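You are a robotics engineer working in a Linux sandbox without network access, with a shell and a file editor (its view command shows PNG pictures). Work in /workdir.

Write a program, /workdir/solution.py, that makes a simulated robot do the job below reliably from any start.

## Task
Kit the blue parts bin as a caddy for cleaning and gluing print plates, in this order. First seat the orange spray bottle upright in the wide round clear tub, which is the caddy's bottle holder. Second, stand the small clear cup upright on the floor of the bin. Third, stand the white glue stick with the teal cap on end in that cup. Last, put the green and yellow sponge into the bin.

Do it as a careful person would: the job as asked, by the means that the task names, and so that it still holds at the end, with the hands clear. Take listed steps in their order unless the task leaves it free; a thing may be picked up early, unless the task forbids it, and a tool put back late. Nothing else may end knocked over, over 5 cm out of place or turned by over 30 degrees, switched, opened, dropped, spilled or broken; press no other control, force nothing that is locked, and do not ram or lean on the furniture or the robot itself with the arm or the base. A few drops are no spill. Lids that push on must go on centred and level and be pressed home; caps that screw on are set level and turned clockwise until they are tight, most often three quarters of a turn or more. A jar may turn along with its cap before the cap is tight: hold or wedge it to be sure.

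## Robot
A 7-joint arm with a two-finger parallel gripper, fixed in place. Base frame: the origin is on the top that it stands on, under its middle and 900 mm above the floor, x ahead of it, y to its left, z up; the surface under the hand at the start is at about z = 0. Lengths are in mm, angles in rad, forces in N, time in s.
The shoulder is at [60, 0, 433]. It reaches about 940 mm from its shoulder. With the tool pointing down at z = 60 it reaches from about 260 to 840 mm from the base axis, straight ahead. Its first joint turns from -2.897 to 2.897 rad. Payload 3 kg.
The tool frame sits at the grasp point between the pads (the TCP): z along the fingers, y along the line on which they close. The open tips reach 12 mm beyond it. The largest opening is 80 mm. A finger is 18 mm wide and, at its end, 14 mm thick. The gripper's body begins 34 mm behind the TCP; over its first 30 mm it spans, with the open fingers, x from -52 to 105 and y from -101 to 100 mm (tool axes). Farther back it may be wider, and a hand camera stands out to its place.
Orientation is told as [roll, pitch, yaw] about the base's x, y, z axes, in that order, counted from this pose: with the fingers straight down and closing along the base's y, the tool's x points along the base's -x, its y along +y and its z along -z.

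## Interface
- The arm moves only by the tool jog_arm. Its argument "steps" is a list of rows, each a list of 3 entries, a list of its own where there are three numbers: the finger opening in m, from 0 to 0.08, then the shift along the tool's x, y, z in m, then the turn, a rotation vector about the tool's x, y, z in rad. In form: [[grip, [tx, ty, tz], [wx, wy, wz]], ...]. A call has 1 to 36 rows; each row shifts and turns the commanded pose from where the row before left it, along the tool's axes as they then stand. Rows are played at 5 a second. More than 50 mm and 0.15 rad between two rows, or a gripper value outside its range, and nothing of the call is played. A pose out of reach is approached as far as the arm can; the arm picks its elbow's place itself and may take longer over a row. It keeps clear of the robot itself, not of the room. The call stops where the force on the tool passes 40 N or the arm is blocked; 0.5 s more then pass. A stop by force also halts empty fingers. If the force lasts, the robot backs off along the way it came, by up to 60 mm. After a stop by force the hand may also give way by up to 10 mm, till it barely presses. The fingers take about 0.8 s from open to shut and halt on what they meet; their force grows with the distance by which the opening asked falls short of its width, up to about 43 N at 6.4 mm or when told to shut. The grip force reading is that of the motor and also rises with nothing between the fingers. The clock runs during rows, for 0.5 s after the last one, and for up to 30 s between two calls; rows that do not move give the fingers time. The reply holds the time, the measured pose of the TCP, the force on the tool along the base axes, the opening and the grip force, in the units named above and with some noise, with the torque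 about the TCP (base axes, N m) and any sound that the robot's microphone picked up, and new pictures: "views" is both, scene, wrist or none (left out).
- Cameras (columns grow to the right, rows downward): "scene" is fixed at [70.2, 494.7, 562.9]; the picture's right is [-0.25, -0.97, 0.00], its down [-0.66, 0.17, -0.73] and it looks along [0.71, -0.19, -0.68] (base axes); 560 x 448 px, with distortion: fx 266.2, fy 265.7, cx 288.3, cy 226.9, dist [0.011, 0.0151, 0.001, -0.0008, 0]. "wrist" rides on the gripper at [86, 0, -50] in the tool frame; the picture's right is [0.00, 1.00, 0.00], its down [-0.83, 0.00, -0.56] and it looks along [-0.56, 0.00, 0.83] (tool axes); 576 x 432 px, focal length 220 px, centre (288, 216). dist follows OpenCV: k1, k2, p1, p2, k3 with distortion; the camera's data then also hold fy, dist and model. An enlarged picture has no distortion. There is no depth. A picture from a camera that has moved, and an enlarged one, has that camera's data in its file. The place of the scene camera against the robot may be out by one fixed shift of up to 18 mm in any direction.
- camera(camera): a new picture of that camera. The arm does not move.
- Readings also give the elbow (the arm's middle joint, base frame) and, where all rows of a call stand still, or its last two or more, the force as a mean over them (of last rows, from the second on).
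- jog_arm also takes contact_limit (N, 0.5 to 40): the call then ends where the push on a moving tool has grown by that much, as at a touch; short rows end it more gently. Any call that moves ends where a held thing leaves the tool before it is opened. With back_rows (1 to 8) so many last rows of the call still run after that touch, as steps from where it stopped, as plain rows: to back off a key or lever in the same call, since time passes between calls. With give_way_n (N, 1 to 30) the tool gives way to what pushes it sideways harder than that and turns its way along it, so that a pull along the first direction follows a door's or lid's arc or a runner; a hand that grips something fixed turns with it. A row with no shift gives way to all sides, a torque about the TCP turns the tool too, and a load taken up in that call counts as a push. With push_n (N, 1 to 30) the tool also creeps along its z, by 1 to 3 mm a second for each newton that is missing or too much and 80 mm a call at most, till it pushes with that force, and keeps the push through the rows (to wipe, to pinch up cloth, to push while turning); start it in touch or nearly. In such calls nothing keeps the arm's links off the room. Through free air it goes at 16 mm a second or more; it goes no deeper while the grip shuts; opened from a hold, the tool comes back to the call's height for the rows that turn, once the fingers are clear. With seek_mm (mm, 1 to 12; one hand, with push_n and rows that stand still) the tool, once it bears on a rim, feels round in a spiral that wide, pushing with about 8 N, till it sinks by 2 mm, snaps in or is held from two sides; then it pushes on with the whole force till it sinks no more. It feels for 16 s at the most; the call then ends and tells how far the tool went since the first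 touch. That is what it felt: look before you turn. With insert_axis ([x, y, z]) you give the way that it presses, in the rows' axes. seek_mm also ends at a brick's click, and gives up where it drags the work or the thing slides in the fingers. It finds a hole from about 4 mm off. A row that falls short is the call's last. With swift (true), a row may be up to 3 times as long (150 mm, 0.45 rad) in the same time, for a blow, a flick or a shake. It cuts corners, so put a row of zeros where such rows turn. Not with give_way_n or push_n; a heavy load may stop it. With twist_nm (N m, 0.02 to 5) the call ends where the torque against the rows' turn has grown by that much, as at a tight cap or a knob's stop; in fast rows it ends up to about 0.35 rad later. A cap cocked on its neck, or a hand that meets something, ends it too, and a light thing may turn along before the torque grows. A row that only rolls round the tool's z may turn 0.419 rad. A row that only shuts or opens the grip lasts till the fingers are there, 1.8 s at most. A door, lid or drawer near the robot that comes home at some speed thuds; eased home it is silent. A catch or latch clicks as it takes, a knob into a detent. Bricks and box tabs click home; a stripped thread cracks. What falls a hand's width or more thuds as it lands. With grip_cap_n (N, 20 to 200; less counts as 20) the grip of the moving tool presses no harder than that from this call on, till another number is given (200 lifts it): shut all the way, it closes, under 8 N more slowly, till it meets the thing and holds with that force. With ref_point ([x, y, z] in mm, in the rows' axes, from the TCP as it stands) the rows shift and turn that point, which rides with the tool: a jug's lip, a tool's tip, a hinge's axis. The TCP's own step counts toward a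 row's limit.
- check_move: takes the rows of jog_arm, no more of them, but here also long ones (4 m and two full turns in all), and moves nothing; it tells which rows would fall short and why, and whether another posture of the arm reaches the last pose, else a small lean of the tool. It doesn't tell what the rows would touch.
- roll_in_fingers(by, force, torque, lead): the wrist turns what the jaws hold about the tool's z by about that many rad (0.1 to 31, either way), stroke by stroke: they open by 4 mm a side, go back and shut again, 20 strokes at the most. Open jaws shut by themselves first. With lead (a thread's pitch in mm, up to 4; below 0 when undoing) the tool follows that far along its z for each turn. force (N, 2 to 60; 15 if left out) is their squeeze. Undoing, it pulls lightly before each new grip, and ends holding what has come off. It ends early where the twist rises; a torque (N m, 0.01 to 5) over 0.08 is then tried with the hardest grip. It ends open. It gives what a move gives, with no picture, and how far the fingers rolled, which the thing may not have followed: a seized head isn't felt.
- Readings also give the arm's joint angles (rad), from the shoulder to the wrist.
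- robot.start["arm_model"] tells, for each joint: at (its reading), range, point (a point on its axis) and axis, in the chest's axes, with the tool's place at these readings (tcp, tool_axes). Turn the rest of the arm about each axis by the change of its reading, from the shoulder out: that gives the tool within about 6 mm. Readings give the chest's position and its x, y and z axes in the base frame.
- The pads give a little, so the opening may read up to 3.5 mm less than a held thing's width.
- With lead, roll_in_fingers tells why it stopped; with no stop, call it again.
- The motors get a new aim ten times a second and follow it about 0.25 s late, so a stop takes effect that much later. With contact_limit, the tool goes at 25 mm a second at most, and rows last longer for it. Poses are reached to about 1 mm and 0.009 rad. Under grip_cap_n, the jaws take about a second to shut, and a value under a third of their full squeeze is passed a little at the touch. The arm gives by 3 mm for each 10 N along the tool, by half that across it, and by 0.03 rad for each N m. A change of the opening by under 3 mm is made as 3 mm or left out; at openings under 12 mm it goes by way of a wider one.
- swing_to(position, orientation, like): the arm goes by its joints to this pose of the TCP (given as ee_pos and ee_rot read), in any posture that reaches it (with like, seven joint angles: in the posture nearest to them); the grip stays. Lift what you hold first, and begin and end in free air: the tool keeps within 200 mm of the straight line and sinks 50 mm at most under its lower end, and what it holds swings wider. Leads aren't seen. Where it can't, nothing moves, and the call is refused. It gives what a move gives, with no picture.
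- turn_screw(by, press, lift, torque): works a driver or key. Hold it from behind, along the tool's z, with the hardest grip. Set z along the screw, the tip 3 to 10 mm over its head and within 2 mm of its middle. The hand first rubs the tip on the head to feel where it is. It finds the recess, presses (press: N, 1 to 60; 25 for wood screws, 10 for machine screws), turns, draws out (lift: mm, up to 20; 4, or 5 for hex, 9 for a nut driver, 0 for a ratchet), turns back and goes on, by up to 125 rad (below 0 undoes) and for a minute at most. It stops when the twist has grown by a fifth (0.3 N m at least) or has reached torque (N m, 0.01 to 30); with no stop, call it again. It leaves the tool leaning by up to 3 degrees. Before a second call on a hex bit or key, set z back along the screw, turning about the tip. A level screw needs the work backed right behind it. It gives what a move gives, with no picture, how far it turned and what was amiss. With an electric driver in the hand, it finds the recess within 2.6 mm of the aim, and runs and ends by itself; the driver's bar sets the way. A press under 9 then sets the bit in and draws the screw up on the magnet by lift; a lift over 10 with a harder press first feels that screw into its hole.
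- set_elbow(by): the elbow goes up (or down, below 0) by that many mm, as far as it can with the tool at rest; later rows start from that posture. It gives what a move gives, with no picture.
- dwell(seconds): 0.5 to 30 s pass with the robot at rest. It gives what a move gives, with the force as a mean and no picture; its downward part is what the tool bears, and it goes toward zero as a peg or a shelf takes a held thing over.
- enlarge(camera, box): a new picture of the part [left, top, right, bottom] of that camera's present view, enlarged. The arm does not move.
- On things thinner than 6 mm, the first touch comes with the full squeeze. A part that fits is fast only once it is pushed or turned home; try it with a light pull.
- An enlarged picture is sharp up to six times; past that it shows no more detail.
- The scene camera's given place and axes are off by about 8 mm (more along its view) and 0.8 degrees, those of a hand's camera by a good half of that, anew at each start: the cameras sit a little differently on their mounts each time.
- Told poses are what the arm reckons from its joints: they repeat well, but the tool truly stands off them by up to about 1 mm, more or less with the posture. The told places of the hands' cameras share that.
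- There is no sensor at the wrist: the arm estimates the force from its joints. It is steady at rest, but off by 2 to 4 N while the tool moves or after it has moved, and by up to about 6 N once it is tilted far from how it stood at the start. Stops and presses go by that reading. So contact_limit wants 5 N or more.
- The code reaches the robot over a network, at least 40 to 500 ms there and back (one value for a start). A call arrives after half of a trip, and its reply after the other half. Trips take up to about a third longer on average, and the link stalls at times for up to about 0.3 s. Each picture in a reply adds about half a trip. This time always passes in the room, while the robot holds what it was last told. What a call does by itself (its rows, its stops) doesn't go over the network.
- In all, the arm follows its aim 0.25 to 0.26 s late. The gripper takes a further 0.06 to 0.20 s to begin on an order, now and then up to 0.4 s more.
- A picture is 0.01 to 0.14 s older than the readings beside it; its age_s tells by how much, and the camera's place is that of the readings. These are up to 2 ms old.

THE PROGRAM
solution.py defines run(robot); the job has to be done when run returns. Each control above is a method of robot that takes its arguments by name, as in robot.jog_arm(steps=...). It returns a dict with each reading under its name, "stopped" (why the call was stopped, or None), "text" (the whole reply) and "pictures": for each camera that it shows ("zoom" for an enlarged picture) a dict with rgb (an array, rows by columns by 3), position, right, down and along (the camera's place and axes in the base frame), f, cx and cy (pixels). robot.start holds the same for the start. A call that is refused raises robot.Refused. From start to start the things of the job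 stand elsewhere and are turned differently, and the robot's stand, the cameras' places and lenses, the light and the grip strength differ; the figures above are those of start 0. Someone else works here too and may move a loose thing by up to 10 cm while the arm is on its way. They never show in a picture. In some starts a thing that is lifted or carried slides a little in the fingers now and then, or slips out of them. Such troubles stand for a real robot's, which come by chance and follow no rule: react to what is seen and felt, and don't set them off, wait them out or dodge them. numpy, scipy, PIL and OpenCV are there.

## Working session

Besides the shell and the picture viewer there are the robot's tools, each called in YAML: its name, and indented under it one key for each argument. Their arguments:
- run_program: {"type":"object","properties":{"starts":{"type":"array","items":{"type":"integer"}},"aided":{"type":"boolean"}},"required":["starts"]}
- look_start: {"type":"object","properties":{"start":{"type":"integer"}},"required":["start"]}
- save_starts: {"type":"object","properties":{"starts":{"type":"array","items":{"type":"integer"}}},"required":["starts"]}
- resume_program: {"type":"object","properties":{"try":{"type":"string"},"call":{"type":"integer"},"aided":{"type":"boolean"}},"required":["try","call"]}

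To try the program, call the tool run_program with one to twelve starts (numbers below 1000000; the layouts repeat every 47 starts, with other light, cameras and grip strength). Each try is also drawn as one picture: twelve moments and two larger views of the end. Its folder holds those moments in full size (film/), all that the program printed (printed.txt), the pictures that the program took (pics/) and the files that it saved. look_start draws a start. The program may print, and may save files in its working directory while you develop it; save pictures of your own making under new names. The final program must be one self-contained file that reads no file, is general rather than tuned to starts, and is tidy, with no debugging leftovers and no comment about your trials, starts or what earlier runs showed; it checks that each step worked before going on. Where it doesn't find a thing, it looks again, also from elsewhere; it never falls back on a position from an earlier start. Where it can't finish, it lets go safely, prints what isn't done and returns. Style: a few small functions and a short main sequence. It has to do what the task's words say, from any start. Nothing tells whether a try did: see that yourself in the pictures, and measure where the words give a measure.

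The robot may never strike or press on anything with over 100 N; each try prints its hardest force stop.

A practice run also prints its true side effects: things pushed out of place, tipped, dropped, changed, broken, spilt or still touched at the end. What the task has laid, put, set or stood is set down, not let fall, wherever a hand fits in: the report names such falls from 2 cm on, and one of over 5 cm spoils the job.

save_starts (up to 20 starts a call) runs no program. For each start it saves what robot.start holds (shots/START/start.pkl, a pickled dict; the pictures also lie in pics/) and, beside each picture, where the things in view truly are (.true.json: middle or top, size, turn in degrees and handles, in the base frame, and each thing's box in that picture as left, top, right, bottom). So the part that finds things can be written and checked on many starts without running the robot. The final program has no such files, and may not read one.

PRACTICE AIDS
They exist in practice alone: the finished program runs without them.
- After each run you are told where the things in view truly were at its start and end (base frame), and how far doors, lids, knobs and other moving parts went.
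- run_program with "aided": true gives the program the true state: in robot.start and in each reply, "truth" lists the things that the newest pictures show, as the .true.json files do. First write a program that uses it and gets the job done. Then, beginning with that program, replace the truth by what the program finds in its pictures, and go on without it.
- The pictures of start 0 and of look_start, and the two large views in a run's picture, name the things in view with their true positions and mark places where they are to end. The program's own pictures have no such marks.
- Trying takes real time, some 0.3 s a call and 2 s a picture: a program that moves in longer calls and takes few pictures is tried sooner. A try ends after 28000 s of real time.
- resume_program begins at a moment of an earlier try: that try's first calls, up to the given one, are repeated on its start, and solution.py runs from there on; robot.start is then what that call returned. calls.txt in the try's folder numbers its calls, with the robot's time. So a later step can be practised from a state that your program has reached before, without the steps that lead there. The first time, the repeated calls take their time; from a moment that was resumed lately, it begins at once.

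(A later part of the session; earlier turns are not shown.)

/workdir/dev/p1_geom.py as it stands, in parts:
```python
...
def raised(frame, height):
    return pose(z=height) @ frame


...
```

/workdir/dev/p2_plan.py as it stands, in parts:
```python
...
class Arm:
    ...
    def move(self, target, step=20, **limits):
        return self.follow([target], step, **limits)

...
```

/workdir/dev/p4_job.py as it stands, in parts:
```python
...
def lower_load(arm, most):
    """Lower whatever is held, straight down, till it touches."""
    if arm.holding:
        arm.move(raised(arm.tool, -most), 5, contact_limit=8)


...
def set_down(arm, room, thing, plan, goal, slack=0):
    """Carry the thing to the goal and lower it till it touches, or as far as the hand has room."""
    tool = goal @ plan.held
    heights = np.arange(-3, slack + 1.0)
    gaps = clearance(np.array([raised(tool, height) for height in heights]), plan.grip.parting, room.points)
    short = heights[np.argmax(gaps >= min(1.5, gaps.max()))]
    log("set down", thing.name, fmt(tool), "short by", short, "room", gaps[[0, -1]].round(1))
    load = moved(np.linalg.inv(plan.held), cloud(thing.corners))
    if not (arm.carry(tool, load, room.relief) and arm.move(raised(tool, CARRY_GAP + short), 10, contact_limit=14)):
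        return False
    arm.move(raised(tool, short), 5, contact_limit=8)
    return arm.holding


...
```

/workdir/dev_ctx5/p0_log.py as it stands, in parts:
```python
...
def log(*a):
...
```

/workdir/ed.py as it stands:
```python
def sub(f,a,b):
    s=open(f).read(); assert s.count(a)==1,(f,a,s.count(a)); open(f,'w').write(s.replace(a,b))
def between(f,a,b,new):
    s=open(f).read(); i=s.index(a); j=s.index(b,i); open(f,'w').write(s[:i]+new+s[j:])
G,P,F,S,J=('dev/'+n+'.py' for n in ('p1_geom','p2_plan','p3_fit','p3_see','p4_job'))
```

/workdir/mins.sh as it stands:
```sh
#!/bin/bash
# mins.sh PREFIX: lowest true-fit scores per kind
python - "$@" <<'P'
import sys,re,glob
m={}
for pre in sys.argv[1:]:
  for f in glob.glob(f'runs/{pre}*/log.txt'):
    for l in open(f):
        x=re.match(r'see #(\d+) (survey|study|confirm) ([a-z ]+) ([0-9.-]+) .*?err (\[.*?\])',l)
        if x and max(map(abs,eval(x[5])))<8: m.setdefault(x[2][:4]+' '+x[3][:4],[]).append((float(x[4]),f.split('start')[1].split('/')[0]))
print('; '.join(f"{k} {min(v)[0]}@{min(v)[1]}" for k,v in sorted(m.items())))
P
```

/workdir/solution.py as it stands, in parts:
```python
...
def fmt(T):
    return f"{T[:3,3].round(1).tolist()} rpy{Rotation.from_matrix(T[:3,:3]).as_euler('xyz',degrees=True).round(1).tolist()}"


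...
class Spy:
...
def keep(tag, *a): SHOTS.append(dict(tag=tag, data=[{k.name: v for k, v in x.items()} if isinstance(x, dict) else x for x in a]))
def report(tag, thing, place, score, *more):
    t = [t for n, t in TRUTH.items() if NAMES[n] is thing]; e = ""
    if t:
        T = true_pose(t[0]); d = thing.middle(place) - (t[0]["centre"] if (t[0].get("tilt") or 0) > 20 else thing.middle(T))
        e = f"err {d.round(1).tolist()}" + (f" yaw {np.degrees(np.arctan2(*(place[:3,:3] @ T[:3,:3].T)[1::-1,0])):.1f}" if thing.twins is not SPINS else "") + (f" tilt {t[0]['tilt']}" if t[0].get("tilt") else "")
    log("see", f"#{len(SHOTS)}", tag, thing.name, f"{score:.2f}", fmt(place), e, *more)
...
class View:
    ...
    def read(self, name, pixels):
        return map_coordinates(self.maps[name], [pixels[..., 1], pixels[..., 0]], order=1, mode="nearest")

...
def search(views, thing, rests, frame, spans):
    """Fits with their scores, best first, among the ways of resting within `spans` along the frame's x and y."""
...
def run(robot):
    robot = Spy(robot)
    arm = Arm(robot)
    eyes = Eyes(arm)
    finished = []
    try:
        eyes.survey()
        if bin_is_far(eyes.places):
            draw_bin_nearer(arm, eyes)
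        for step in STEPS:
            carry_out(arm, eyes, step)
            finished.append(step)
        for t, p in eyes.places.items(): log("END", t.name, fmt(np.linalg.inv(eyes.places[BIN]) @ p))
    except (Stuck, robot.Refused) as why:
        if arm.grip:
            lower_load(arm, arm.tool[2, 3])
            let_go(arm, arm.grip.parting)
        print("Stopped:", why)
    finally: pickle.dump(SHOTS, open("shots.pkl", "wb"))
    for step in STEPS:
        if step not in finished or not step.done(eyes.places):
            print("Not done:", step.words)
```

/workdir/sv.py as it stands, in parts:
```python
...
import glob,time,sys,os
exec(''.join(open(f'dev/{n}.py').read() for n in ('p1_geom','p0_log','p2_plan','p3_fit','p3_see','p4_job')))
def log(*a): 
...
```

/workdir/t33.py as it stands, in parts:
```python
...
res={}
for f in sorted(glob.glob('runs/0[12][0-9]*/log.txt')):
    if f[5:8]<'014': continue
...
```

run_program:
  starts: [122,134,184,145,118,136]
  aided: true

```text
start 122: the program ran to its end; ended at 686 s after 309 calls; force stops 1, the hardest at 40 N; side effects: none; picture: runs/029_start122/film.png
truly, at the start (base frame, mm): alcohol spray bottle middle [266.0, 138.0, 112.0], turned -103.0 degrees; sample tub middle [636.0, 212.0, 45.0], turned -135.0 degrees; rinsing cup middle [490.0, 449.0, 43.0], turned 120.0 degrees; glue stick middle [358.0, 423.0, 49.0], turned -124.0 degrees; sponge middle [397.0, 346.0, 16.0]; parts bin middle [672.0, 248.0, 63.0], turned -45.0 degrees; small spray bottle trigger middle [272.0, 168.0, 180.0], turned to -0.0 degrees (shut 0.0, open 20.0); sanding block middle [424.0, 113.0, 15.0], turned -47.0 degrees; chick figurine middle [532.0, 289.0, 20.0], turned -105.0 degrees
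truly, at the end (base frame, mm): alcohol spray bottle middle [631.0, 222.0, 120.0], turned -75.0 degrees; sample tub middle [636.0, 212.0, 45.0], turned -135.0 degrees; rinsing cup middle [703.0, 315.0, 47.0], turned 90.0 degrees; sample bin top [672.0, 248.0, 4.0], turned -45.0 degrees; glue stick middle [704.0, 313.0, 57.0], turned -139.0 degrees; sponge middle [724.0, 257.0, 52.0]; parts bin middle [672.0, 248.0, 63.0], turned -45.0 degrees; small spray bottle trigger middle [623.0, 251.0, 188.0], turned to -0.0 degrees (shut 0.0, open 20.0); penguin figurine middle [606.0, 368.0, 27.0], turned -115.0 degrees; gnome figurine middle [648.0, 405.0, 37.0], turned -150.0 degrees; fox figurine middle [563.0, 327.0, 25.0], turned -145.0 degrees; chick figurine middle [532.0, 289.0, 20.0], turned -105.0 degrees; owl figurine middle [684.0, 446.0, 30.0], turned -125.0 degrees; printed box lid middle [552.0, 85.0, 11.0], turned -135.0 degrees; scrap tin middle [661.0, 32.0, 30.0], turned -135.0 degrees; print offcut middle [670.0, 14.0, 9.0], turned -123.0 degrees
truly, parts that move: small spray bottle trigger turns from 0 (shut) to 20 (open) degrees: -0 at the start, -0 to -0 on the way, -0 at the end; kitchen scale tare button slides from 0 (shut) to 2 (open) mm: -0 at the start, -0 to -0 on the way, -0 at the end; green gear turns from 0 (shut) to 360 (open) degrees: -0 at the start, -0 to -0 on the way, -0 at the end

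start 134: the program ran to its end; ended at 473 s after 222 calls; force stops 0; side effects: none; picture: runs/029_start134/film.png
truly, at the start (base frame, mm): alcohol spray bottle middle [439.0, 425.0, 112.0], turned -57.0 degrees; sample tub middle [636.0, 212.0, 45.0], turned -135.0 degrees; rinsing cup middle [532.0, 495.0, 43.0], turned -83.0 degrees; sample bin top [672.0, 248.0, 4.0], turned -45.0 degrees; glue stick middle [453.0, 298.0, 49.0], turned -113.0 degrees; sponge middle [488.0, 205.0, 16.0]; parts bin middle [672.0, 248.0, 63.0], turned -45.0 degrees; small spray bottle trigger middle [422.0, 451.0, 180.0], turned to -0.0 degrees (shut 0.0, open 20.0); chick figurine middle [532.0, 289.0, 20.0], turned -105.0 degrees; fox figurine middle [563.0, 327.0, 25.0], turned -145.0 degrees; sanding block middle [424.0, 113.0, 15.0], turned -47.0 degrees; penguin figurine middle [606.0, 368.0, 27.0], turned -115.0 degrees; printed box lid middle [552.0, 85.0, 11.0], turned -135.0 degrees; gnome figurine middle [648.0, 405.0, 37.0], turned -150.0 degrees; plastic scraper middle [380.0, 62.0, 6.0], turned -135.0 degrees; squirrel figurine middle [470.0, -23.0, 28.0], turned 175.0 degrees
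truly, at the end (base frame, mm): alcohol spray bottle middle [629.0, 220.0, 120.0], turned -75.0 degrees; sample tub middle [636.0, 212.0, 45.0], turned -135.0 degrees; rinsing cup middle [699.0, 317.0, 47.0], turned -101.0 degrees; sample bin top [672.0, 248.0, 4.0], turned -45.0 degrees; glue stick middle [702.0, 317.0, 57.0], turned -119.0 degrees; sponge middle [725.0, 266.0, 52.0]; parts bin middle [672.0, 248.0, 63.0], turned -45.0 degrees; small spray bottle trigger middle [621.0, 250.0, 188.0], turned to -0.0 degrees (shut 0.0, open 20.0); penguin figurine middle [606.0, 368.0, 27.0], turned -115.0 degrees; gnome figurine middle [648.0, 405.0, 37.0], turned -150.0 degrees; fox figurine middle [563.0, 327.0, 25.0], turned -145.0 degrees; chick figurine middle [532.0, 289.0, 20.0], turned -105.0 degrees; owl figurine middle [684.0, 446.0, 30.0], turned -125.0 degrees; printed box lid middle [552.0, 85.0, 11.0], turned -135.0 degrees; scrap tin middle [661.0, 32.0, 30.0], turned -135.0 degrees; sanding block middle [424.0, 113.0, 15.0], turned -47.0 degrees
truly, parts that move: small spray bottle trigger turns from 0 (shut) to 20 (open) degrees: -0 at the start, -0 to -0 on the way, -0 at the end; kitchen scale tare button slides from 0 (shut) to 2 (open) mm: -0 at the start, -0 to -0 on the way, -0 at the end

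start 184: the program ran to its end; ended at 679 s after 267 calls; force stops 0; side effects: none; picture: runs/029_start184/film.png
truly, at the start (base frame, mm): alcohol spray bottle middle [194.0, 297.0, 112.0], turned -51.0 degrees; sample tub middle [672.0, 248.0, 45.0], turned -135.0 degrees; rinsing cup middle [513.0, 610.0, 43.0], turned 83.0 degrees; sample bin top [707.0, 283.0, 4.0], turned -45.0 degrees; glue stick middle [317.0, 211.0, 49.0], turned 132.0 degrees; sponge middle [523.0, 241.0, 16.0]; parts bin middle [707.0, 283.0, 63.0], turned -45.0 degrees; squirrel figurine middle [505.0, 13.0, 28.0], turned 175.0 degrees; sanding block middle [460.0, 149.0, 15.0], turned -47.0 degrees; plastic scraper middle [415.0, 97.0, 6.0], turned -135.0 degrees; printed box lid middle [587.0, 120.0, 11.0], turned -135.0 degrees; kitchen scale middle [364.0, -25.0, 9.0], turned -135.0 degrees; filament spool middle [775.0, -68.0, 563.0], turned -135.0 degrees; scrap tin middle [696.0, 67.0, 30.0], turned -135.0 degrees; kitchen scale tare button middle [264.0, -3.0, 19.0], slid to -0.0 (shut 0.0, open 2.0); print offcut middle [696.0, 67.0, 9.0], turned -129.0 degrees
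truly, at the end (base frame, mm): alcohol spray bottle middle [664.0, 256.0, 120.0], turned -75.0 degrees; sample tub middle [672.0, 248.0, 45.0], turned -135.0 degrees; rinsing cup middle [733.0, 350.0, 47.0], turned 56.0 degrees; sample bin top [707.0, 283.0, 4.0], turned -45.0 degrees; glue stick middle [735.0, 349.0, 57.0], turned 138.0 degrees; sponge middle [760.0, 292.0, 52.0]; parts bin middle [707.0, 283.0, 63.0], turned -45.0 degrees; small spray bottle trigger middle [656.0, 286.0, 188.0], turned to -0.0 degrees (shut 0.0, open 20.0); penguin figurine middle [642.0, 403.0, 27.0], turned -115.0 degrees; fox figurine middle [599.0, 362.0, 25.0], turned -145.0 degrees; gnome figurine middle [683.0, 441.0, 37.0], turned -150.0 degrees; chick figurine middle [567.0, 324.0, 20.0], turned -105.0 degrees; owl figurine middle [719.0, 482.0, 30.0], turned -125.0 degrees; printed box lid middle [587.0, 120.0, 11.0], turned -135.0 degrees; scrap tin middle [696.0, 67.0, 30.0], turned -135.0 degrees; sanding block middle [460.0, 149.0, 15.0], turned -47.0 degrees
truly, parts that move: kitchen scale tare button slides from 0 (shut) to 2 (open) mm: -0 at the start, -0 to -0 on the way, -0 at the end; small spray bottle trigger turns from 0 (shut) to 20 (open) degrees: -0 at the start, -0 to -0 on the way, -0 at the end; green gear turns from 0 (shut) to 360 (open) degrees: -0 at the start, -0 to -0 on the way, -0 at the end; green gear turns from 0 (shut) to 360 (open) degrees: -0 at the start, -0 to -0 on the way, -0 at the end; green gear turns from 0 (shut) to 360 (open) degrees: -0 at the start, -0 to -0 on the way, -0 at the end; green sun gear turns from 0 (shut) to 360 (open) degrees: 0 at the start, 0 to 0 on the way, 0 at the end

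start 145: the program ran to its end; ended at 501 s after 229 calls; force stops 0; side effects: none; picture: runs/029_start145/film.png
truly, at the start (base frame, mm): alcohol spray bottle middle [210.0, 233.0, 112.0], turned 18.0 degrees; sample tub middle [636.0, 212.0, 45.0], turned -135.0 degrees; rinsing cup middle [631.0, 520.0, 43.0], turned 153.0 degrees; sample bin top [672.0, 248.0, 4.0], turned -45.0 degrees; glue stick middle [523.0, 161.0, 49.0], turned 146.0 degrees; sponge middle [469.0, 242.0, 16.0]; parts bin middle [672.0, 248.0, 63.0], turned -45.0 degrees; squirrel figurine middle [470.0, -23.0, 28.0], turned 175.0 degrees; filament spool middle [740.0, -103.0, 563.0], turned -135.0 degrees; filament spool middle [495.0, -240.0, 34.0], turned -115.0 degrees; plastic mug middle [675.0, -94.0, 55.0], turned 165.0 degrees; kitchen scale middle [329.0, -60.0, 9.0], turned -135.0 degrees; printed box lid middle [552.0, 85.0, 11.0], turned -135.0 degrees; plastic scraper middle [380.0, 62.0, 6.0], turned -135.0 degrees; sanding block middle [424.0, 113.0, 15.0], turned -47.0 degrees; scrap tin middle [661.0, 32.0, 30.0], turned -135.0 degrees
truly, at the end (base frame, mm): alcohol spray bottle middle [626.0, 222.0, 120.0], turned -60.0 degrees; sample tub middle [636.0, 212.0, 45.0], turned -135.0 degrees; rinsing cup middle [699.0, 314.0, 47.0], turned 163.0 degrees; sample bin top [672.0, 248.0, 4.0], turned -45.0 degrees; glue stick middle [699.0, 314.0, 57.0], turned -30.0 degrees; sponge middle [726.0, 255.0, 52.0]; parts bin middle [672.0, 248.0, 63.0], turned -45.0 degrees; small spray bottle trigger middle [611.0, 248.0, 188.0], turned to -0.0 degrees (shut 0.0, open 20.0); penguin figurine middle [606.0, 368.0, 27.0], turned -115.0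 degrees; fox figurine middle [563.0, 327.0, 25.0], turned -145.0 degrees; gnome figurine middle [648.0, 405.0, 37.0], turned -150.0 degrees; chick figurine middle [532.0, 289.0, 20.0], turned -105.0 degrees; owl figurine middle [684.0, 446.0, 30.0], turned -125.0 degrees; printed box lid middle [552.0, 85.0, 11.0], turned -135.0 degrees; scrap tin middle [661.0, 32.0, 30.0], turned -135.0 degrees; print offcut middle [670.0, 14.0, 9.0], turned -123.0 degrees
truly, parts that move: small spray bottle trigger turns from 0 (shut) to 20 (open) degrees: -0 at the start, -0 to -0 on the way, -0 at the end; kitchen scale tare button slides from 0 (shut) to 2 (open) mm: -0 at the start, -0 to -0 on the way, -0 at the end

start 118: the program ran to its end; ended at 646 s after 273 calls; force stops 0; side effects: none; picture: runs/029_start118/film.png
truly, at the start (base frame, mm): alcohol spray bottle middle [461.0, -383.0, 112.0], turned 79.0 degrees; sample tub middle [283.0, -707.0, 45.0], turned 135.0 degrees; rinsing cup middle [686.0, -597.0, 43.0], turned -19.0 degrees; sample bin top [318.0, -742.0, 4.0], turned -135.0 degrees; glue stick middle [208.0, -211.0, 49.0], turned 143.0 degrees; sponge middle [310.0, -523.0, 16.0]; parts bin middle [318.0, -742.0, 63.0], turned -135.0 degrees; small spray bottle trigger middle [455.0, -413.0, 180.0], turned to -0.0 degrees (shut 0.0, open 20.0)
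truly, at the end (base frame, mm): alcohol spray bottle middle [248.0, -672.0, 120.0], turned 31.0 degrees; sample tub middle [257.0, -671.0, 45.0], turned 133.0 degrees; rinsing cup middle [356.0, -744.0, 47.0], turned -28.0 degrees; sample bin top [289.0, -708.0, 4.0], turned -136.0 degrees; glue stick middle [355.0, -746.0, 57.0], turned 26.0 degrees; sponge middle [297.0, -763.0, 52.0]; parts bin middle [289.0, -708.0, 63.0], turned -136.0 degrees; small spray bottle trigger middle [222.0, -688.0, 188.0], turned to -0.0 degrees (shut 0.0, open 20.0); fox figurine middle [397.0, -634.0, 25.0], turned 125.0 degrees; chick figurine middle [359.0, -602.0, 20.0], turned 165.0 degrees; penguin figurine middle [438.0, -677.0, 27.0], turned 155.0 degrees; gnome figurine middle [476.0, -719.0, 37.0], turned 120.0 degrees; printed box lid middle [145.0, -611.0, 11.0], turned 134.0 degrees; owl figurine middle [517.0, -755.0, 30.0], turned 145.0 degrees; print offcut middle [120.0, -723.0, 9.0], turned 135.0 degrees; scrap tin middle [103.0, -732.0, 30.0], turned 135.0 degrees
truly, parts that move: small spray bottle trigger turns from 0 (shut) to 20 (open) degrees: -0 at the start, -0 to -0 on the way, -0 at the end; kitchen scale tare button slides from 0 (shut) to 2 (open) mm: -0 at the start, -0 to -0 on the way, -0 at the end; green gear turns from 0 (shut) to 360 (open) degrees: -0 at the start, -0 to -0 on the way, -0 at the end; green gear turns from 0 (shut) to 360 (open) degrees: -0 at the start, -0 to -0 on the way, -0 at the end; green gear turns from 0 (shut) to 360 (open) degrees: -0 at the start, -0 to -0 on the way, -0 at the end; green gear turns from 0 (shut) to 360 (open) degrees: -0 at the start, -0 to -0 on the way, -0 at the end; green sun gear turns from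 0 (shut) to 360 (open) degrees: 0 at the start, 0 to 0 on the way, 0 at the end; green planet carrier turns from 0 (shut) to 360 (open) degrees: 0 at the start, 0 to 0 on the way, 0 at the end

start 136: the program ran to its end; ended at 553 s after 263 calls; force stops 0; side effects: none; picture: runs/029_start136/film.png
truly, at the start (base frame, mm): alcohol spray bottle middle [559.0, 512.0, 112.0], turned -133.0 degrees; sample tub middle [672.0, 248.0, 45.0], turned -135.0 degrees; rinsing cup middle [610.0, 656.0, 43.0], turned 138.0 degrees; sample bin top [707.0, 283.0, 4.0], turned -45.0 degrees; glue stick middle [508.0, 385.0, 49.0], turned -34.0 degrees; sponge middle [474.0, 267.0, 16.0]; parts bin middle [707.0, 283.0, 63.0], turned -45.0 degrees; filament spool middle [775.0, -68.0, 563.0], turned -135.0 degrees; squirrel figurine middle [505.0, 13.0, 28.0], turned 175.0 degrees; plastic mug middle [710.0, -59.0, 55.0], turned 165.0 degrees; printed box lid middle [587.0, 120.0, 11.0], turned -135.0 degrees; scrap tin middle [696.0, 67.0, 30.0], turned -135.0 degrees; filament spool middle [530.0, -205.0, 34.0], turned -115.0 degrees; sanding block middle [460.0, 149.0, 15.0], turned -47.0 degrees; plastic scraper middle [415.0, 97.0, 6.0], turned -135.0 degrees; print offcut middle [696.0, 67.0, 9.0], turned -129.0 degrees
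truly, at the end (base frame, mm): alcohol spray bottle middle [662.0, 256.0, 120.0], turned -69.0 degrees; sample tub middle [672.0, 248.0, 45.0], turned -135.0 degrees; rinsing cup middle [737.0, 351.0, 47.0], turned -7.0 degrees; sample bin top [707.0, 283.0, 4.0], turned -45.0 degrees; glue stick middle [738.0, 351.0, 57.0], turned -75.0 degrees; sponge middle [757.0, 294.0, 52.0]; parts bin middle [707.0, 283.0, 63.0], turned -45.0 degrees; small spray bottle trigger middle [651.0, 284.0, 188.0], turned to -0.0 degrees (shut 0.0, open 20.0); penguin figurine middle [642.0, 403.0, 27.0], turned -115.0 degrees; fox figurine middle [599.0, 362.0, 25.0], turned -145.0 degrees; gnome figurine middle [683.0, 441.0, 37.0], turned -150.0 degrees; chick figurine middle [567.0, 324.0, 20.0], turned -105.0 degrees; owl figurine middle [719.0, 482.0, 30.0], turned -125.0 degrees; printed box lid middle [587.0, 120.0, 11.0], turned -135.0 degrees; scrap tin middle [696.0, 67.0, 30.0], turned -135.0 degrees; print offcut middle [706.0, 50.0, 9.0], turned -123.0 degrees
truly, parts that move: kitchen scale tare button slides from 0 (shut) to 2 (open) mm: -0 at the start, -0 to -0 on the way, -0 at the end; small spray bottle trigger turns from 0 (shut) to 20 (open) degrees: -0 at the start, -0 to -0 on the way, -0 at the end
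```

```bash
cd /workdir && ./sh.sh $(ls runs | grep ^029); ./mins.sh 029; grep -B14 -A8 "40 N\|force on the tool passed\|passes\|blocked" runs/029_start122/log.txt | sed -E 's/; the commanded.*//' | cut -c1-260 | head -50
```

```text
=== 029_start118
G3.2  | spra t1.0 l1.0 d2.0 G24.1 short-3.0  | cup t1.6 l2.6 d7.8 S7.3[1.6] [#31 conf cup 0.00 e[75.6, -39.6, 0.0]] [#34 stud cup 0.02 e[82.4, -58.6, 0.0]]  | cup t1.0 l2.6 d3.6 G5.0 short13.0  | glue t1.1 l2.8 d4.0 G24.5 short5.0  | spon t10.7 l2.6 dinf S18.4[11.9] G41.8 short-3.0  | spon t1.0 l2.6 d3.6 G19.1 short12.0
=== 029_start122
 | spra t1.2 l1.0 d2.4 G24.0 SLID spray bottle  | spra t1.1 l1.0 d2.4 G24.0 SLID spray bottle STOP(6 {'contact_limit': 8} t=257.8 [265.8, 128.1, 219.7] in row 5: the force on the tool passed )  | spra t1.1 l1.0 d2.4 G24.0 short-3.0  | cup t1.0 l2.6 d3.6 G4.0 short13.0  | glue t1.0 l2.7 d3.7 G25.1 short-2.0  | spon t1.0 l2.6 dinf S7.5[1.] G41.4 short-3.0  | spon t1.0 l2.6 d3.6 G17.2 short12.0
=== 029_start134
 | spra t1.0 l1.0 d2.0 G24.1 short-3.0  | cup t1.0 l2.6 d3.6 G4.9 short13.0  | glue t1.0 l2.7 d3.7 G24.8 short-2.0  | spon t4.7 l2.6 dinf S15.8[4.7] G41.3 short-3.0  | spon t1.0 l2.6 d3.6 G17.8 short12.0
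=== 029_start136
 | spra t1.0 l1.0 d2.0 G24.0 short-3.0  | cup t1.2 l2.6 d7.8 S6.9[1.2] G5.3 short-3.0  | cup t1.0 l2.6 d3.6 G4.8 short13.0  | glue t1.0 l2.7 d3.7 G24.5 short-2.0  | spon t13.3 l2.6 dinf S22.3[15.8] STOP(1 {'grip_cap_n': 200} t=435.2 [459.6, 294.5, 24.2] in row 1: the held thing left the tool;) G40.0 short-3.0  | spon t1.0 l2.6 d3.6 G18.0 short12.0
=== 029_start145
 | spra t1.1 l1.0 d2.2 [#18 conf spra 0.51 e[5.7, 0.3, 0.0]] [#19 conf spra 0.51 e[6.2, 0.2, 0.0]] G24.2 short-3.0  | cup t1.0 l2.6 d3.6 G4.7 short13.0  | glue t3.5 l2.7 d6.4 G25.0 short5.0  | spon t1.7 l2.6 dinf S8.7[2.2] G41.3 short-3.0  | spon t1.0 l2.6 d3.6 G17.9 short12.0
=== 029_start184
 | spra t1.1 l1.0 d2.1 G23.9 SLID spray bottle  | spra t1.1 l1.0 d2.1 G23.9 short-3.0  | cup t1.0 l2.6 d3.6 G5.1 short13.0  | glue t1.1 l2.7 d3.8 G24.8 short0.0  | spon t4.7 l2.6 dinf S11.1[4.7] STOP(1 {'grip_cap_n': 200} t=535.4 [504.7, 214.0, 24.0] in row 1: the held thing left the tool;) STOP(2 {} t=536.4 [504.6, 213.9, 24.5] in row 1: the held thing left the tool;) G38.6 STOP(4 {} t=538.2 [504.5, 214.1, 29.4] in row 1: the held thing left the tool;) short-3.0  | spon t1.0 l2.6 d3.6 STOP(1 {'grip_cap_n': 200} t=621.5 [437.1, 301.0, 87.5] in row 1: the held thing left the tool;) G18.4 short12.0
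conf bin 0.46@118; conf cup 0.49@136; conf glue 0.67@118; conf spon 0.49@118; conf spra 0.51@145; stud bin 0.47@118; stud cup 0.43@118; stud glue 0.51@136; stud spon 0.45@118; stud spra 0.44@118; stud tub 0.39@118; surv cup 0.51@136; surv glue 0.5@118; surv spon 0.51@122; surv spra 0.41@184
   elbow t=244.2 p=[265.6, 127.4, 300.0] r=[-0.002, 0.45, 1.3] F=[-1.5, -0.4, 3.3] w=63.8 ff=0.0 q=[0.57, -0.53, 0.17, 2.93, -0.18, 1.12, -0.49] TEXT out of reach, approached as far as the arm can: row 1
   jog 1 {} t=245.2 p=[265.6, 127.4, 300.0] r=[-0.002, 0.461, 1.3] F=[-2.1, -0.5, 2.5] w=63.8 ff=0.0 q=[0.56, -0.53, 0.18, 2.92, -0.18, 1.13, -0.49]
see #25 confirm spray bottle 0.69 [265.5, 125.1, -0.0] rpy[0.0, 0.0, 76.3] err [0.2, -3.7, -0.0] yaw -0.7
   jog 3 {} t=247.0 p=[265.4, 124.8, 249.6] r=[0.002, 0.455, 1.331] F=[-1.9, -0.6, 3.0] w=63.8 ff=0.1 q=[0.54, -0.38, 0.19, 2.97, -0.24, 0.93, -0.45]
see #26 confirm spray bottle 0.62 [265.8, 127.2, -0.0] rpy[0.0, 0.0, 76.7] err [0.5, -1.5, -0.0] yaw -0.3
   jog 1 {} t=248.4 p=[265.9, 126.8, 250.1] r=[0.0, 0.454, 1.341] F=[-2.6, -0.7, 2.4] w=63.8 ff=0.1 q=[0.54, -0.37, 0.19, 2.97, -0.24, 0.93, -0.45]
   jog 5 {'contact_limit': 9} t=250.9 p=[265.7, 127.6, 205.1] r=[0.0, 0.454, 1.339] F=[-1.8, -0.9, 3.2] w=63.8 ff=0.1 q=[0.49, -0.19, 0.21, 2.97, -0.34, 0.75, -0.35]
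   jog 1 {'grip_cap_n': 200} t=252.5 p=[265.5, 127.6, 205.1] r=[0.002, 0.453, 1.332] F=[-2.5, -0.6, 2.7] w=24.0 ff=44.4 q=[0.49, -0.19, 0.21, 2.97, -0.33, 0.75, -0.35]
   jog 2 {} t=253.7 p=[265.5, 127.6, 205.1] r=[0.002, 0.453, 1.332] F=[-2.5, -0.5, 2.8] w=24.0 ff=44.2 q=[0.49, -0.19, 0.21, 2.97, -0.33, 0.75, -0.35]
GRIP spray bottle 24.0 44.2
see #27 sag spray bottle 0.49 [265.2, 127.8, 10.1] rpy[0.1, -0.0, 76.3] err [-0.9, -1.0, 10.1] yaw 0.3 -10.0
   jog 4 {} t=255.8 p=[265.5, 127.6, 231.4] r=[0.0, 0.452, 1.332] F=[-2.4, -0.6, -4.6] w=24.0 ff=44.3 q=[0.52, -0.3, 0.2, 2.97, -0.27, 0.85, -0.41]
see #28 sag spray bottle 0.45 [265.2, 127.8, 13.6] rpy[0.1, -0.0, 76.3] err [0.1, 1.0, 2.6] yaw 0.3 12.5
SLID spray bottle
   jog 6 {'contact_limit': 8} t=257.8 p=[265.8, 128.1, 219.7] r=[0.0, 0.452, 1.333] F=[-2.2, 1.0, -1.7] w=24.0 ff=44.2 q=[0.51, -0.25, 0.21, 2.97, -0.29, 0.81, -0.39] STOP stopped in row 5: the force on the tool passed its limit at 40 N (the readings are from 
   jog 1 {'grip_cap_n': 200} t=258.9 p=[265.8, 128.1, 219.8] r=[0.0, 0.452, 1.333] F=[-2.1, 0.3, 2.8] w=44.0 ff=0.0 q=[0.51, -0.25, 0.21, 2.97, -0.29, 0.81, -0.39] TEXT stops so far: 1, the hardest at 40 N
   jog 2 {} t=260.1 p=[265.8, 128.0, 219.7] r=[0.0, 0.452, 1.333] F=[-2.1, 0.3, 2.8] w=44.0 ff=0.1 q=[0.51, -0.25, 0.21, 2.97, -0.29, 0.81, -0.39] TEXT stops so far: 1, the hardest at 40 N
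   jog 6 {} t=262.0 p=[265.7, 127.5, 265.0] r=[0.0, 0.45, 1.333] F=[-2.0, -0.5, 1.7] w=44.0 ff=0.1 q=[0.55, -0.43, 0.19, 2.96, -0.22, 0.98, -0.47] TEXT stops so far: 1, the hardest at 40 N
   jog 32 {} t=269.2 p=[282.4, 194.7, 299.5] r=[0.002, 0.042, -0.562] F=[0.0, 0.5, 2.0] w=44.0 ff=0.0 q=[0.36, -0.62, 0.44, 2.99, 0.42, 0.78, 0.97] TEXT stops so far: 1, the hardest at 40 N
   elbow t=270.4 p=[282.2, 194.5, 299.3] r=[0.001, 0.042, -0.56] F=[0.3, 0.2, 2.5] w=44.0 ff=0.1 q=[0.48, -0.6, 0.28, 3.0, 0.29, 0.75, 1.06] TEXT out of reach, approached as far as the arm can: row 1 | stops so far: 1, the hardest at 40 N
   jog 7 {} t=272.6 p=[280.8, 200.3, 300.7] r=[0.0, -0.004, -0.737] F=[1.9, 0.5, 0.7] w=44.0 ff=0.1 q=[0.44, -0.61, 0.37, 3.0, 0.3, 0.74, 1.26] TEXT stops so far: 1, the hardest at 40 N
   elbow t=273.9 p=[281.0, 200.3, 300.6] r=[0.0, -0.003, -0.735] F=[0.9, 0.4, 0.4] w=44.0 ff=0.1 q=[0.68, -0.58, 0.08, 3.0, 0.06, 0.72, 1.43] TEXT out of reach, approached as far as the arm can: row 1 | stops so far: 1, the hardest at 40 N
   jog 2 {} t=275.1 p=[281.0, 200.3, 299.4] r=[0.0, -0.003, -0.735] F=[0.8, 0.3, 1.0] w=44.0 ff=0.0 q=[0.68, -0.58, 0.08, 3.0, 0.06, 0.71, 1.43] TEXT stops so far: 1, the hardest at 40 N
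   jog 32 {} t=282.7 p=[328.6, 127.9, 300.0] r=[0.007, -0.002, 1.363] F=[0.0, 2.0, 1.9] w=44.0 ff=0.1 q=[0.87, -0.64, -0.53, 2.99, -0.44, 0.78, -0.61] TEXT stops so far: 1, the hardest at 40 N
   elbow t=283.8 p=[328.4, 127.9, 299.9] r=[0.007, -0.002, 1.361] F=[-0.4, 0.1, 1.3] w=44.0 ff=0.0 q=[0.79, -0.62, -0.44, 2.99, -0.36, 0.76, -0.67] TEXT out of reach, approached as far as the arm can: row 1 | stops so far: 1, the hardest at 40 N
   jog 3 {} t=285.2 p=[329.0, 127.8, 299.9] r=[-0.002, -0.001, 1.361] F=[0.0, 0.5, 1.7] w=44.0 ff=0.0 q=[0.79, -0.62, -0.44, 3.0, -0.37, 0.75, -0.66] TEXT stops so far: 1, the hardest at 40 N
   jog 32 {} t=292.8 p=[316.0, 152.4, 300.4] r=[0.001, -0.002, -2.833] F=[0.8, -0.4, 1.2] w=44.0 ff=0.1 q=[1.18, -0.74, -0.8, 2.96, -0.68, 0.88, -2.43] TEXT stops so far: 1, the hardest at 40 N
   elbow t=294.5 p=[315.8, 152.4, 300.1] r=[0.001, -0.002, -2.833] F=[1.7, -0.7, 1.7] w=44.0 ff=0.0 q=[0.72, -0.59, -0.23, 3.0, -0.19, 0.73, -2.78] TEXT out of reach, approached as far as the arm can: row 1 | stops so far: 1, the hardest at 40 N
   jog 1 {} t=295.5 p=[315.9, 152.5, 300.4] r=[0.001, -0.002, -2.835] F=[1.7, -0.8, 1.7] w=44.0 ff=0.1 q=[0.72, -0.59, -0.23, 3.0, -0.2, 0.73, -2.78] TEXT stops so far: 1, the hardest at 40 N
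see #31 study spray bottle 0.48 [266.5, 126.5, -0.0] rpy[0.0, 0.0, 74.7] err [0.5, -1.2, -0.0] yaw -1.3
plan spray bottle take 1.1 leave 1.0 direct 2.4 14
  grasp [0.0, 0.0, 205.0] rpy[180.0, -26.0, 180.0] goal in bin [-2.2, -54.2, 8.0] rpy[0.0, 0.0, 150.0] True
   jog 32 {} t=303.9 p=[271.2, 129.3, 299.7] r=[-0.009, 0.411, 1.518] F=[-1.6, 0.7, 3.7] w=64.0 ff=0.0 q=[0.32, -0.64, 0.49, 2.98, -0.03, 1.02, -0.82] TEXT stops so far: 1, the hardest at 40 N
   elbow t=305.1 p=[271.4, 129.3, 299.7] r=[-0.009, 0.411, 1.52] F=[-1.2, -0.1, 3.4] w=64.0 ff=0.0 q=[0.4, -0.62, 0.39, 2.98, -0.1, 1.03, -0.77] TEXT out of reach, approached as far as the arm can: row 1 | stops so far: 1, the hardest at 40 N
   jog 8 {} t=307.4 p=[266.7, 126.2, 300.0] r=[0.005, 0.45, 1.306] F=[-0.5, 0.1, 3.0] w=64.0 ff=0.1 q=[0.35, -0.56, 0.41, 2.93, -0.05, 1.11, -0.61] TEXT stops so far: 1, the hardest at 40 N
   elbow t=308.7 p=[266.8, 126.3, 300.0] r=[0.003, 0.452, 1.306] F=[-1.2, -0.3, 2.4] w=64.0 ff=0.1 q=[0.51, -0.54, 0.23, 2.93, -0.15, 1.12, -0.53] TEXT out of reach, approached as far as the arm can: row 1 | stops so far: 1, the hardest at 40 N
   jog 1 {} t=309.7 p=[266.8, 126.2, 300.0] r=[0.003, 0.452, 1.306] F=[-1.1, -0.3, 2.3] w=64.0 ff=0.1 q=[0.5, -0.54, 0.23, 2.93, -0.15, 1.12, -0.53] TEXT stops so far: 1, the hardest at 40 N
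see #32 confirm spray bottle 0.68 [267.0, 124.6, -0.0] rpy[0.0, 0.0, 76.5] err [0.7, -3.1, -0.0] yaw 0.5
   jog 3 {} t=311.5 p=[265.6, 124.7, 249.9] r=[-0.003, 0.458, 1.332] F=[-1.5, -0.4, 4.2] w=64.0 ff=0.0 q=[0.47, -0.38, 0.26, 2.97, -0.21, 0.92, -0.47] TEXT stops so far: 1, the hardest at 40 N
see #33 confirm spray bottle 0.60 [266.4, 123.4, -0.0] rpy[0.0, 0.0, 76.5] err [0.1, -4.3, -0.0] yaw 0.5
   jog 1 {} t=313.0 p=[267.1, 124.0, 250.1] r=[-0.003, 0.456, 1.332] F=[-1.1, 0.0, 4.3] w=64.0 ff=0.1 q=[0.47, -0.38, 0.26, 2.97, -0.22, 0.92, -0.47] TEXT stops so far: 1, the hardest at 40 N
   jog 5 {'contact_limit': 9} t=315.6 p=[266.6, 123.5, 205.5] r=[0.005, 0.447, 1.346] F=[-1.7, 0.5, 2.3] w=64.0 ff=0.1 q=[0.42, -0.2, 0.28, 2.98, -0.32, 0.74, -0.39] TEXT stops so far: 1, the hardest at 40 N
   jog 1 {'grip_cap_n': 200} t=317.1 p=[266.4, 123.4, 205.2] r=[0.005, 0.447, 1.346] F=[-2.4, 0.4, 2.5] w=24.0 ff=43.8 q=[0.42, -0.2, 0.28, 2.98, -0.32, 0.74, -0.39] TEXT stops so far: 1, the hardest at 40 N
   jog 2 {} t=318.3 p=[266.5, 123.4, 205.2] r=[0.005, 0.447, 1.346] F=[-2.4, 0.3, 2.6] w=24.0 ff=43.7 q=[0.42, -0.2, 0.28, 2.98, -0.32, 0.74, -0.39] TEXT stops so far: 1, the hardest at 40 N
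GRIP spray bottle 24.0 43.7
see #34 sag spray bottle 0.54 [265.9, 125.0, 7.2] rpy[0.3, -0.4, 77.0] err [-0.1, -3.6, 7.3] yaw -0.0 -7.0
   jog 4 {} t=320.3 p=[266.0, 122.8, 230.8] r=[0.005, 0.449, 1.346] F=[-2.0, -1.2, -2.3] w=24.0 ff=44.1 q=[0.45, -0.31, 0.26, 2.98, -0.25, 0.84, -0.46] TEXT stops so far: 1, the hardest at 40 N
see #35 sag spray bottle 0.53 [265.9, 125.0, 31.7] rpy[0.3, -0.4, 77.0] err [-0.1, -3.6, 5.8] yaw -0.0 -5.5
set down spray bottle [633.1, 210.9, 213.0] rpy[180.0, -26.0, -75.0] short by -3.0 room [76.1 78.9]
   carry heights [75, 90, 106, 106, 106, 106, 106, 106, 106, 106, 106, 106, 130, 151, 151, 151, 151, 151, 151, 151, 151, 151, 151]
```

```bash
cd /workdir && python - <<'E'
from ed import *
sub(J,"arm.move(raised(arm.tool, -most), 5, contact_limit=8)","arm.move(raised(arm.tool, -most), 3, contact_limit=8)")
sub(J,"arm.move(raised(tool, short), 5, contact_limit=8)","arm.move(raised(tool, short), 3, contact_limit=8)")
import re,glob
n=0;mv={};sl={}
for f in sorted(glob.glob('runs/0[12][0-9]*/log.txt')):
    if f[5:8]<'013' or f[5:8] in ('019','020'): continue
    n+=1; r=f[5:].split('/')[0].replace('_start',':')
    for l in open(f):
        x=re.match(r'see #(\d+) (confirm) ([a-z ]+) ([0-9.-]+) .*?err (\[.*?\])',l)
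        if x and max(map(abs,eval(x[5])))>15: mv.setdefault(x[3],[]).append((r,x[5]))
        x=re.match(r'(SLID|LOST|BLOCKED) (.*)',l)
        if x: sl.setdefault((x[1],x[2]),[]).append(r)
print(n); [print(k,v) for k,v in mv.items()]; [print(k,v) for k,v in sl.items()]
E
```

```text
50
cup [('013:21', '[-34.6, 67.2, 0.0]'), ('013:27', '[-9.5, -54.8, 0.0]'), ('015:21', '[45.9, 63.9, 0.0]'), ('017:8', '[-45.9, -85.9, 0.0]'), ('017:9', '[25.7, 78.7, 0.0]'), ('021:29', '[52.2, 38.8, 0.0]'), ('028:196', '[70.4, -48.8, 0.0]'), ('029:118', '[75.6, -39.6, 0.0]')]
bin [('017:11', '[65.1, -0.2, 0.0]'), ('017:11', '[58.4, -0.7, 0.0]')]
('LOST', 'glue stick') ['013:10', '028:160']
('SLID', 'spray bottle') ['013:22', '029:122', '029:122', '029:184']
('SLID', 'cup') ['013:27', '018:11', '022:31', '028:160', '028:160', '028:160']
('LOST', 'sponge') ['016:10', '016:42']
('SLID', 'glue stick') ['018:13', '018:13', '021:26', '021:26']
('SLID', 'sponge') ['022:39', '022:39', '022:39']
```

```bash
cd /workdir && cat > final.py <<'E'
"""Join the dev parts without their logging."""
import re,ast
text=''.join(open(f'dev/{n}.py').read().rstrip('\n')+'\n\n\n' for n in ('p1_geom','p2_plan','p3_fit','p3_see','p4_job'))
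out=[]
for l in text.rstrip('\n').split('\n'):
    s=l.strip()
    if re.match(r'(log|report|keep)\(',s) or re.match(r'(if|for) .*: log\(',s) or s=='robot = Spy(robot)' or s.startswith('finally: pickle'): continue
    out.append(l.rstrip())
text='\n'.join(out)+'\n'
ast.parse(text)
for w in ('pickle','Spy','fmt(','report(','keep(','truth','open('): assert w not in text,w
assert not re.search(r'(?<![.\w])log\((?!red|blue)',text)
open('solution.py','w').write(text)
print(len(out),'lines;','long:',[(i+1,len(l)) for i,l in enumerate(out) if len(l)>120])
E
python final.py; python - <<'E'
# names defined but never used
import ast,re
t=open('/workdir/solution.py').read(); tree=ast.parse(t)
names=set()
for n in ast.walk(tree):
    if isinstance(n,(ast.FunctionDef,ast.ClassDef)): names.add(n.name)
    if isinstance(n,ast.Name) and isinstance(n.ctx,ast.Store): names.add(n.id)
    if isinstance(n,ast.arg): names.add(n.arg)
    if isinstance(n,ast.alias): names.add(n.asname or n.name)
print([n for n in names if len(re.findall(r'\b'+re.escape(n)+r'\b',t))<2])
print(sorted(((n.end_lineno-n.lineno+1,n.name) for n in ast.walk(tree) if isinstance(n,ast.FunctionDef)),reverse=True)[:10])
E
```

```text
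1101 lines; long: [(157, 121), (163, 121), (168, 130), (171, 129), (173, 133), (177, 126), (333, 128), (581, 125), (762, 121), (770, 122)]
['run']
[(27, 'make_plan'), (27, 'calibrate'), (23, 'deliver'), (21, 'search'), (21, '__init__'), (20, 'survey'), (20, 'fit_score'), (19, 'study'), (19, 'run'), (19, 'posture')]
```

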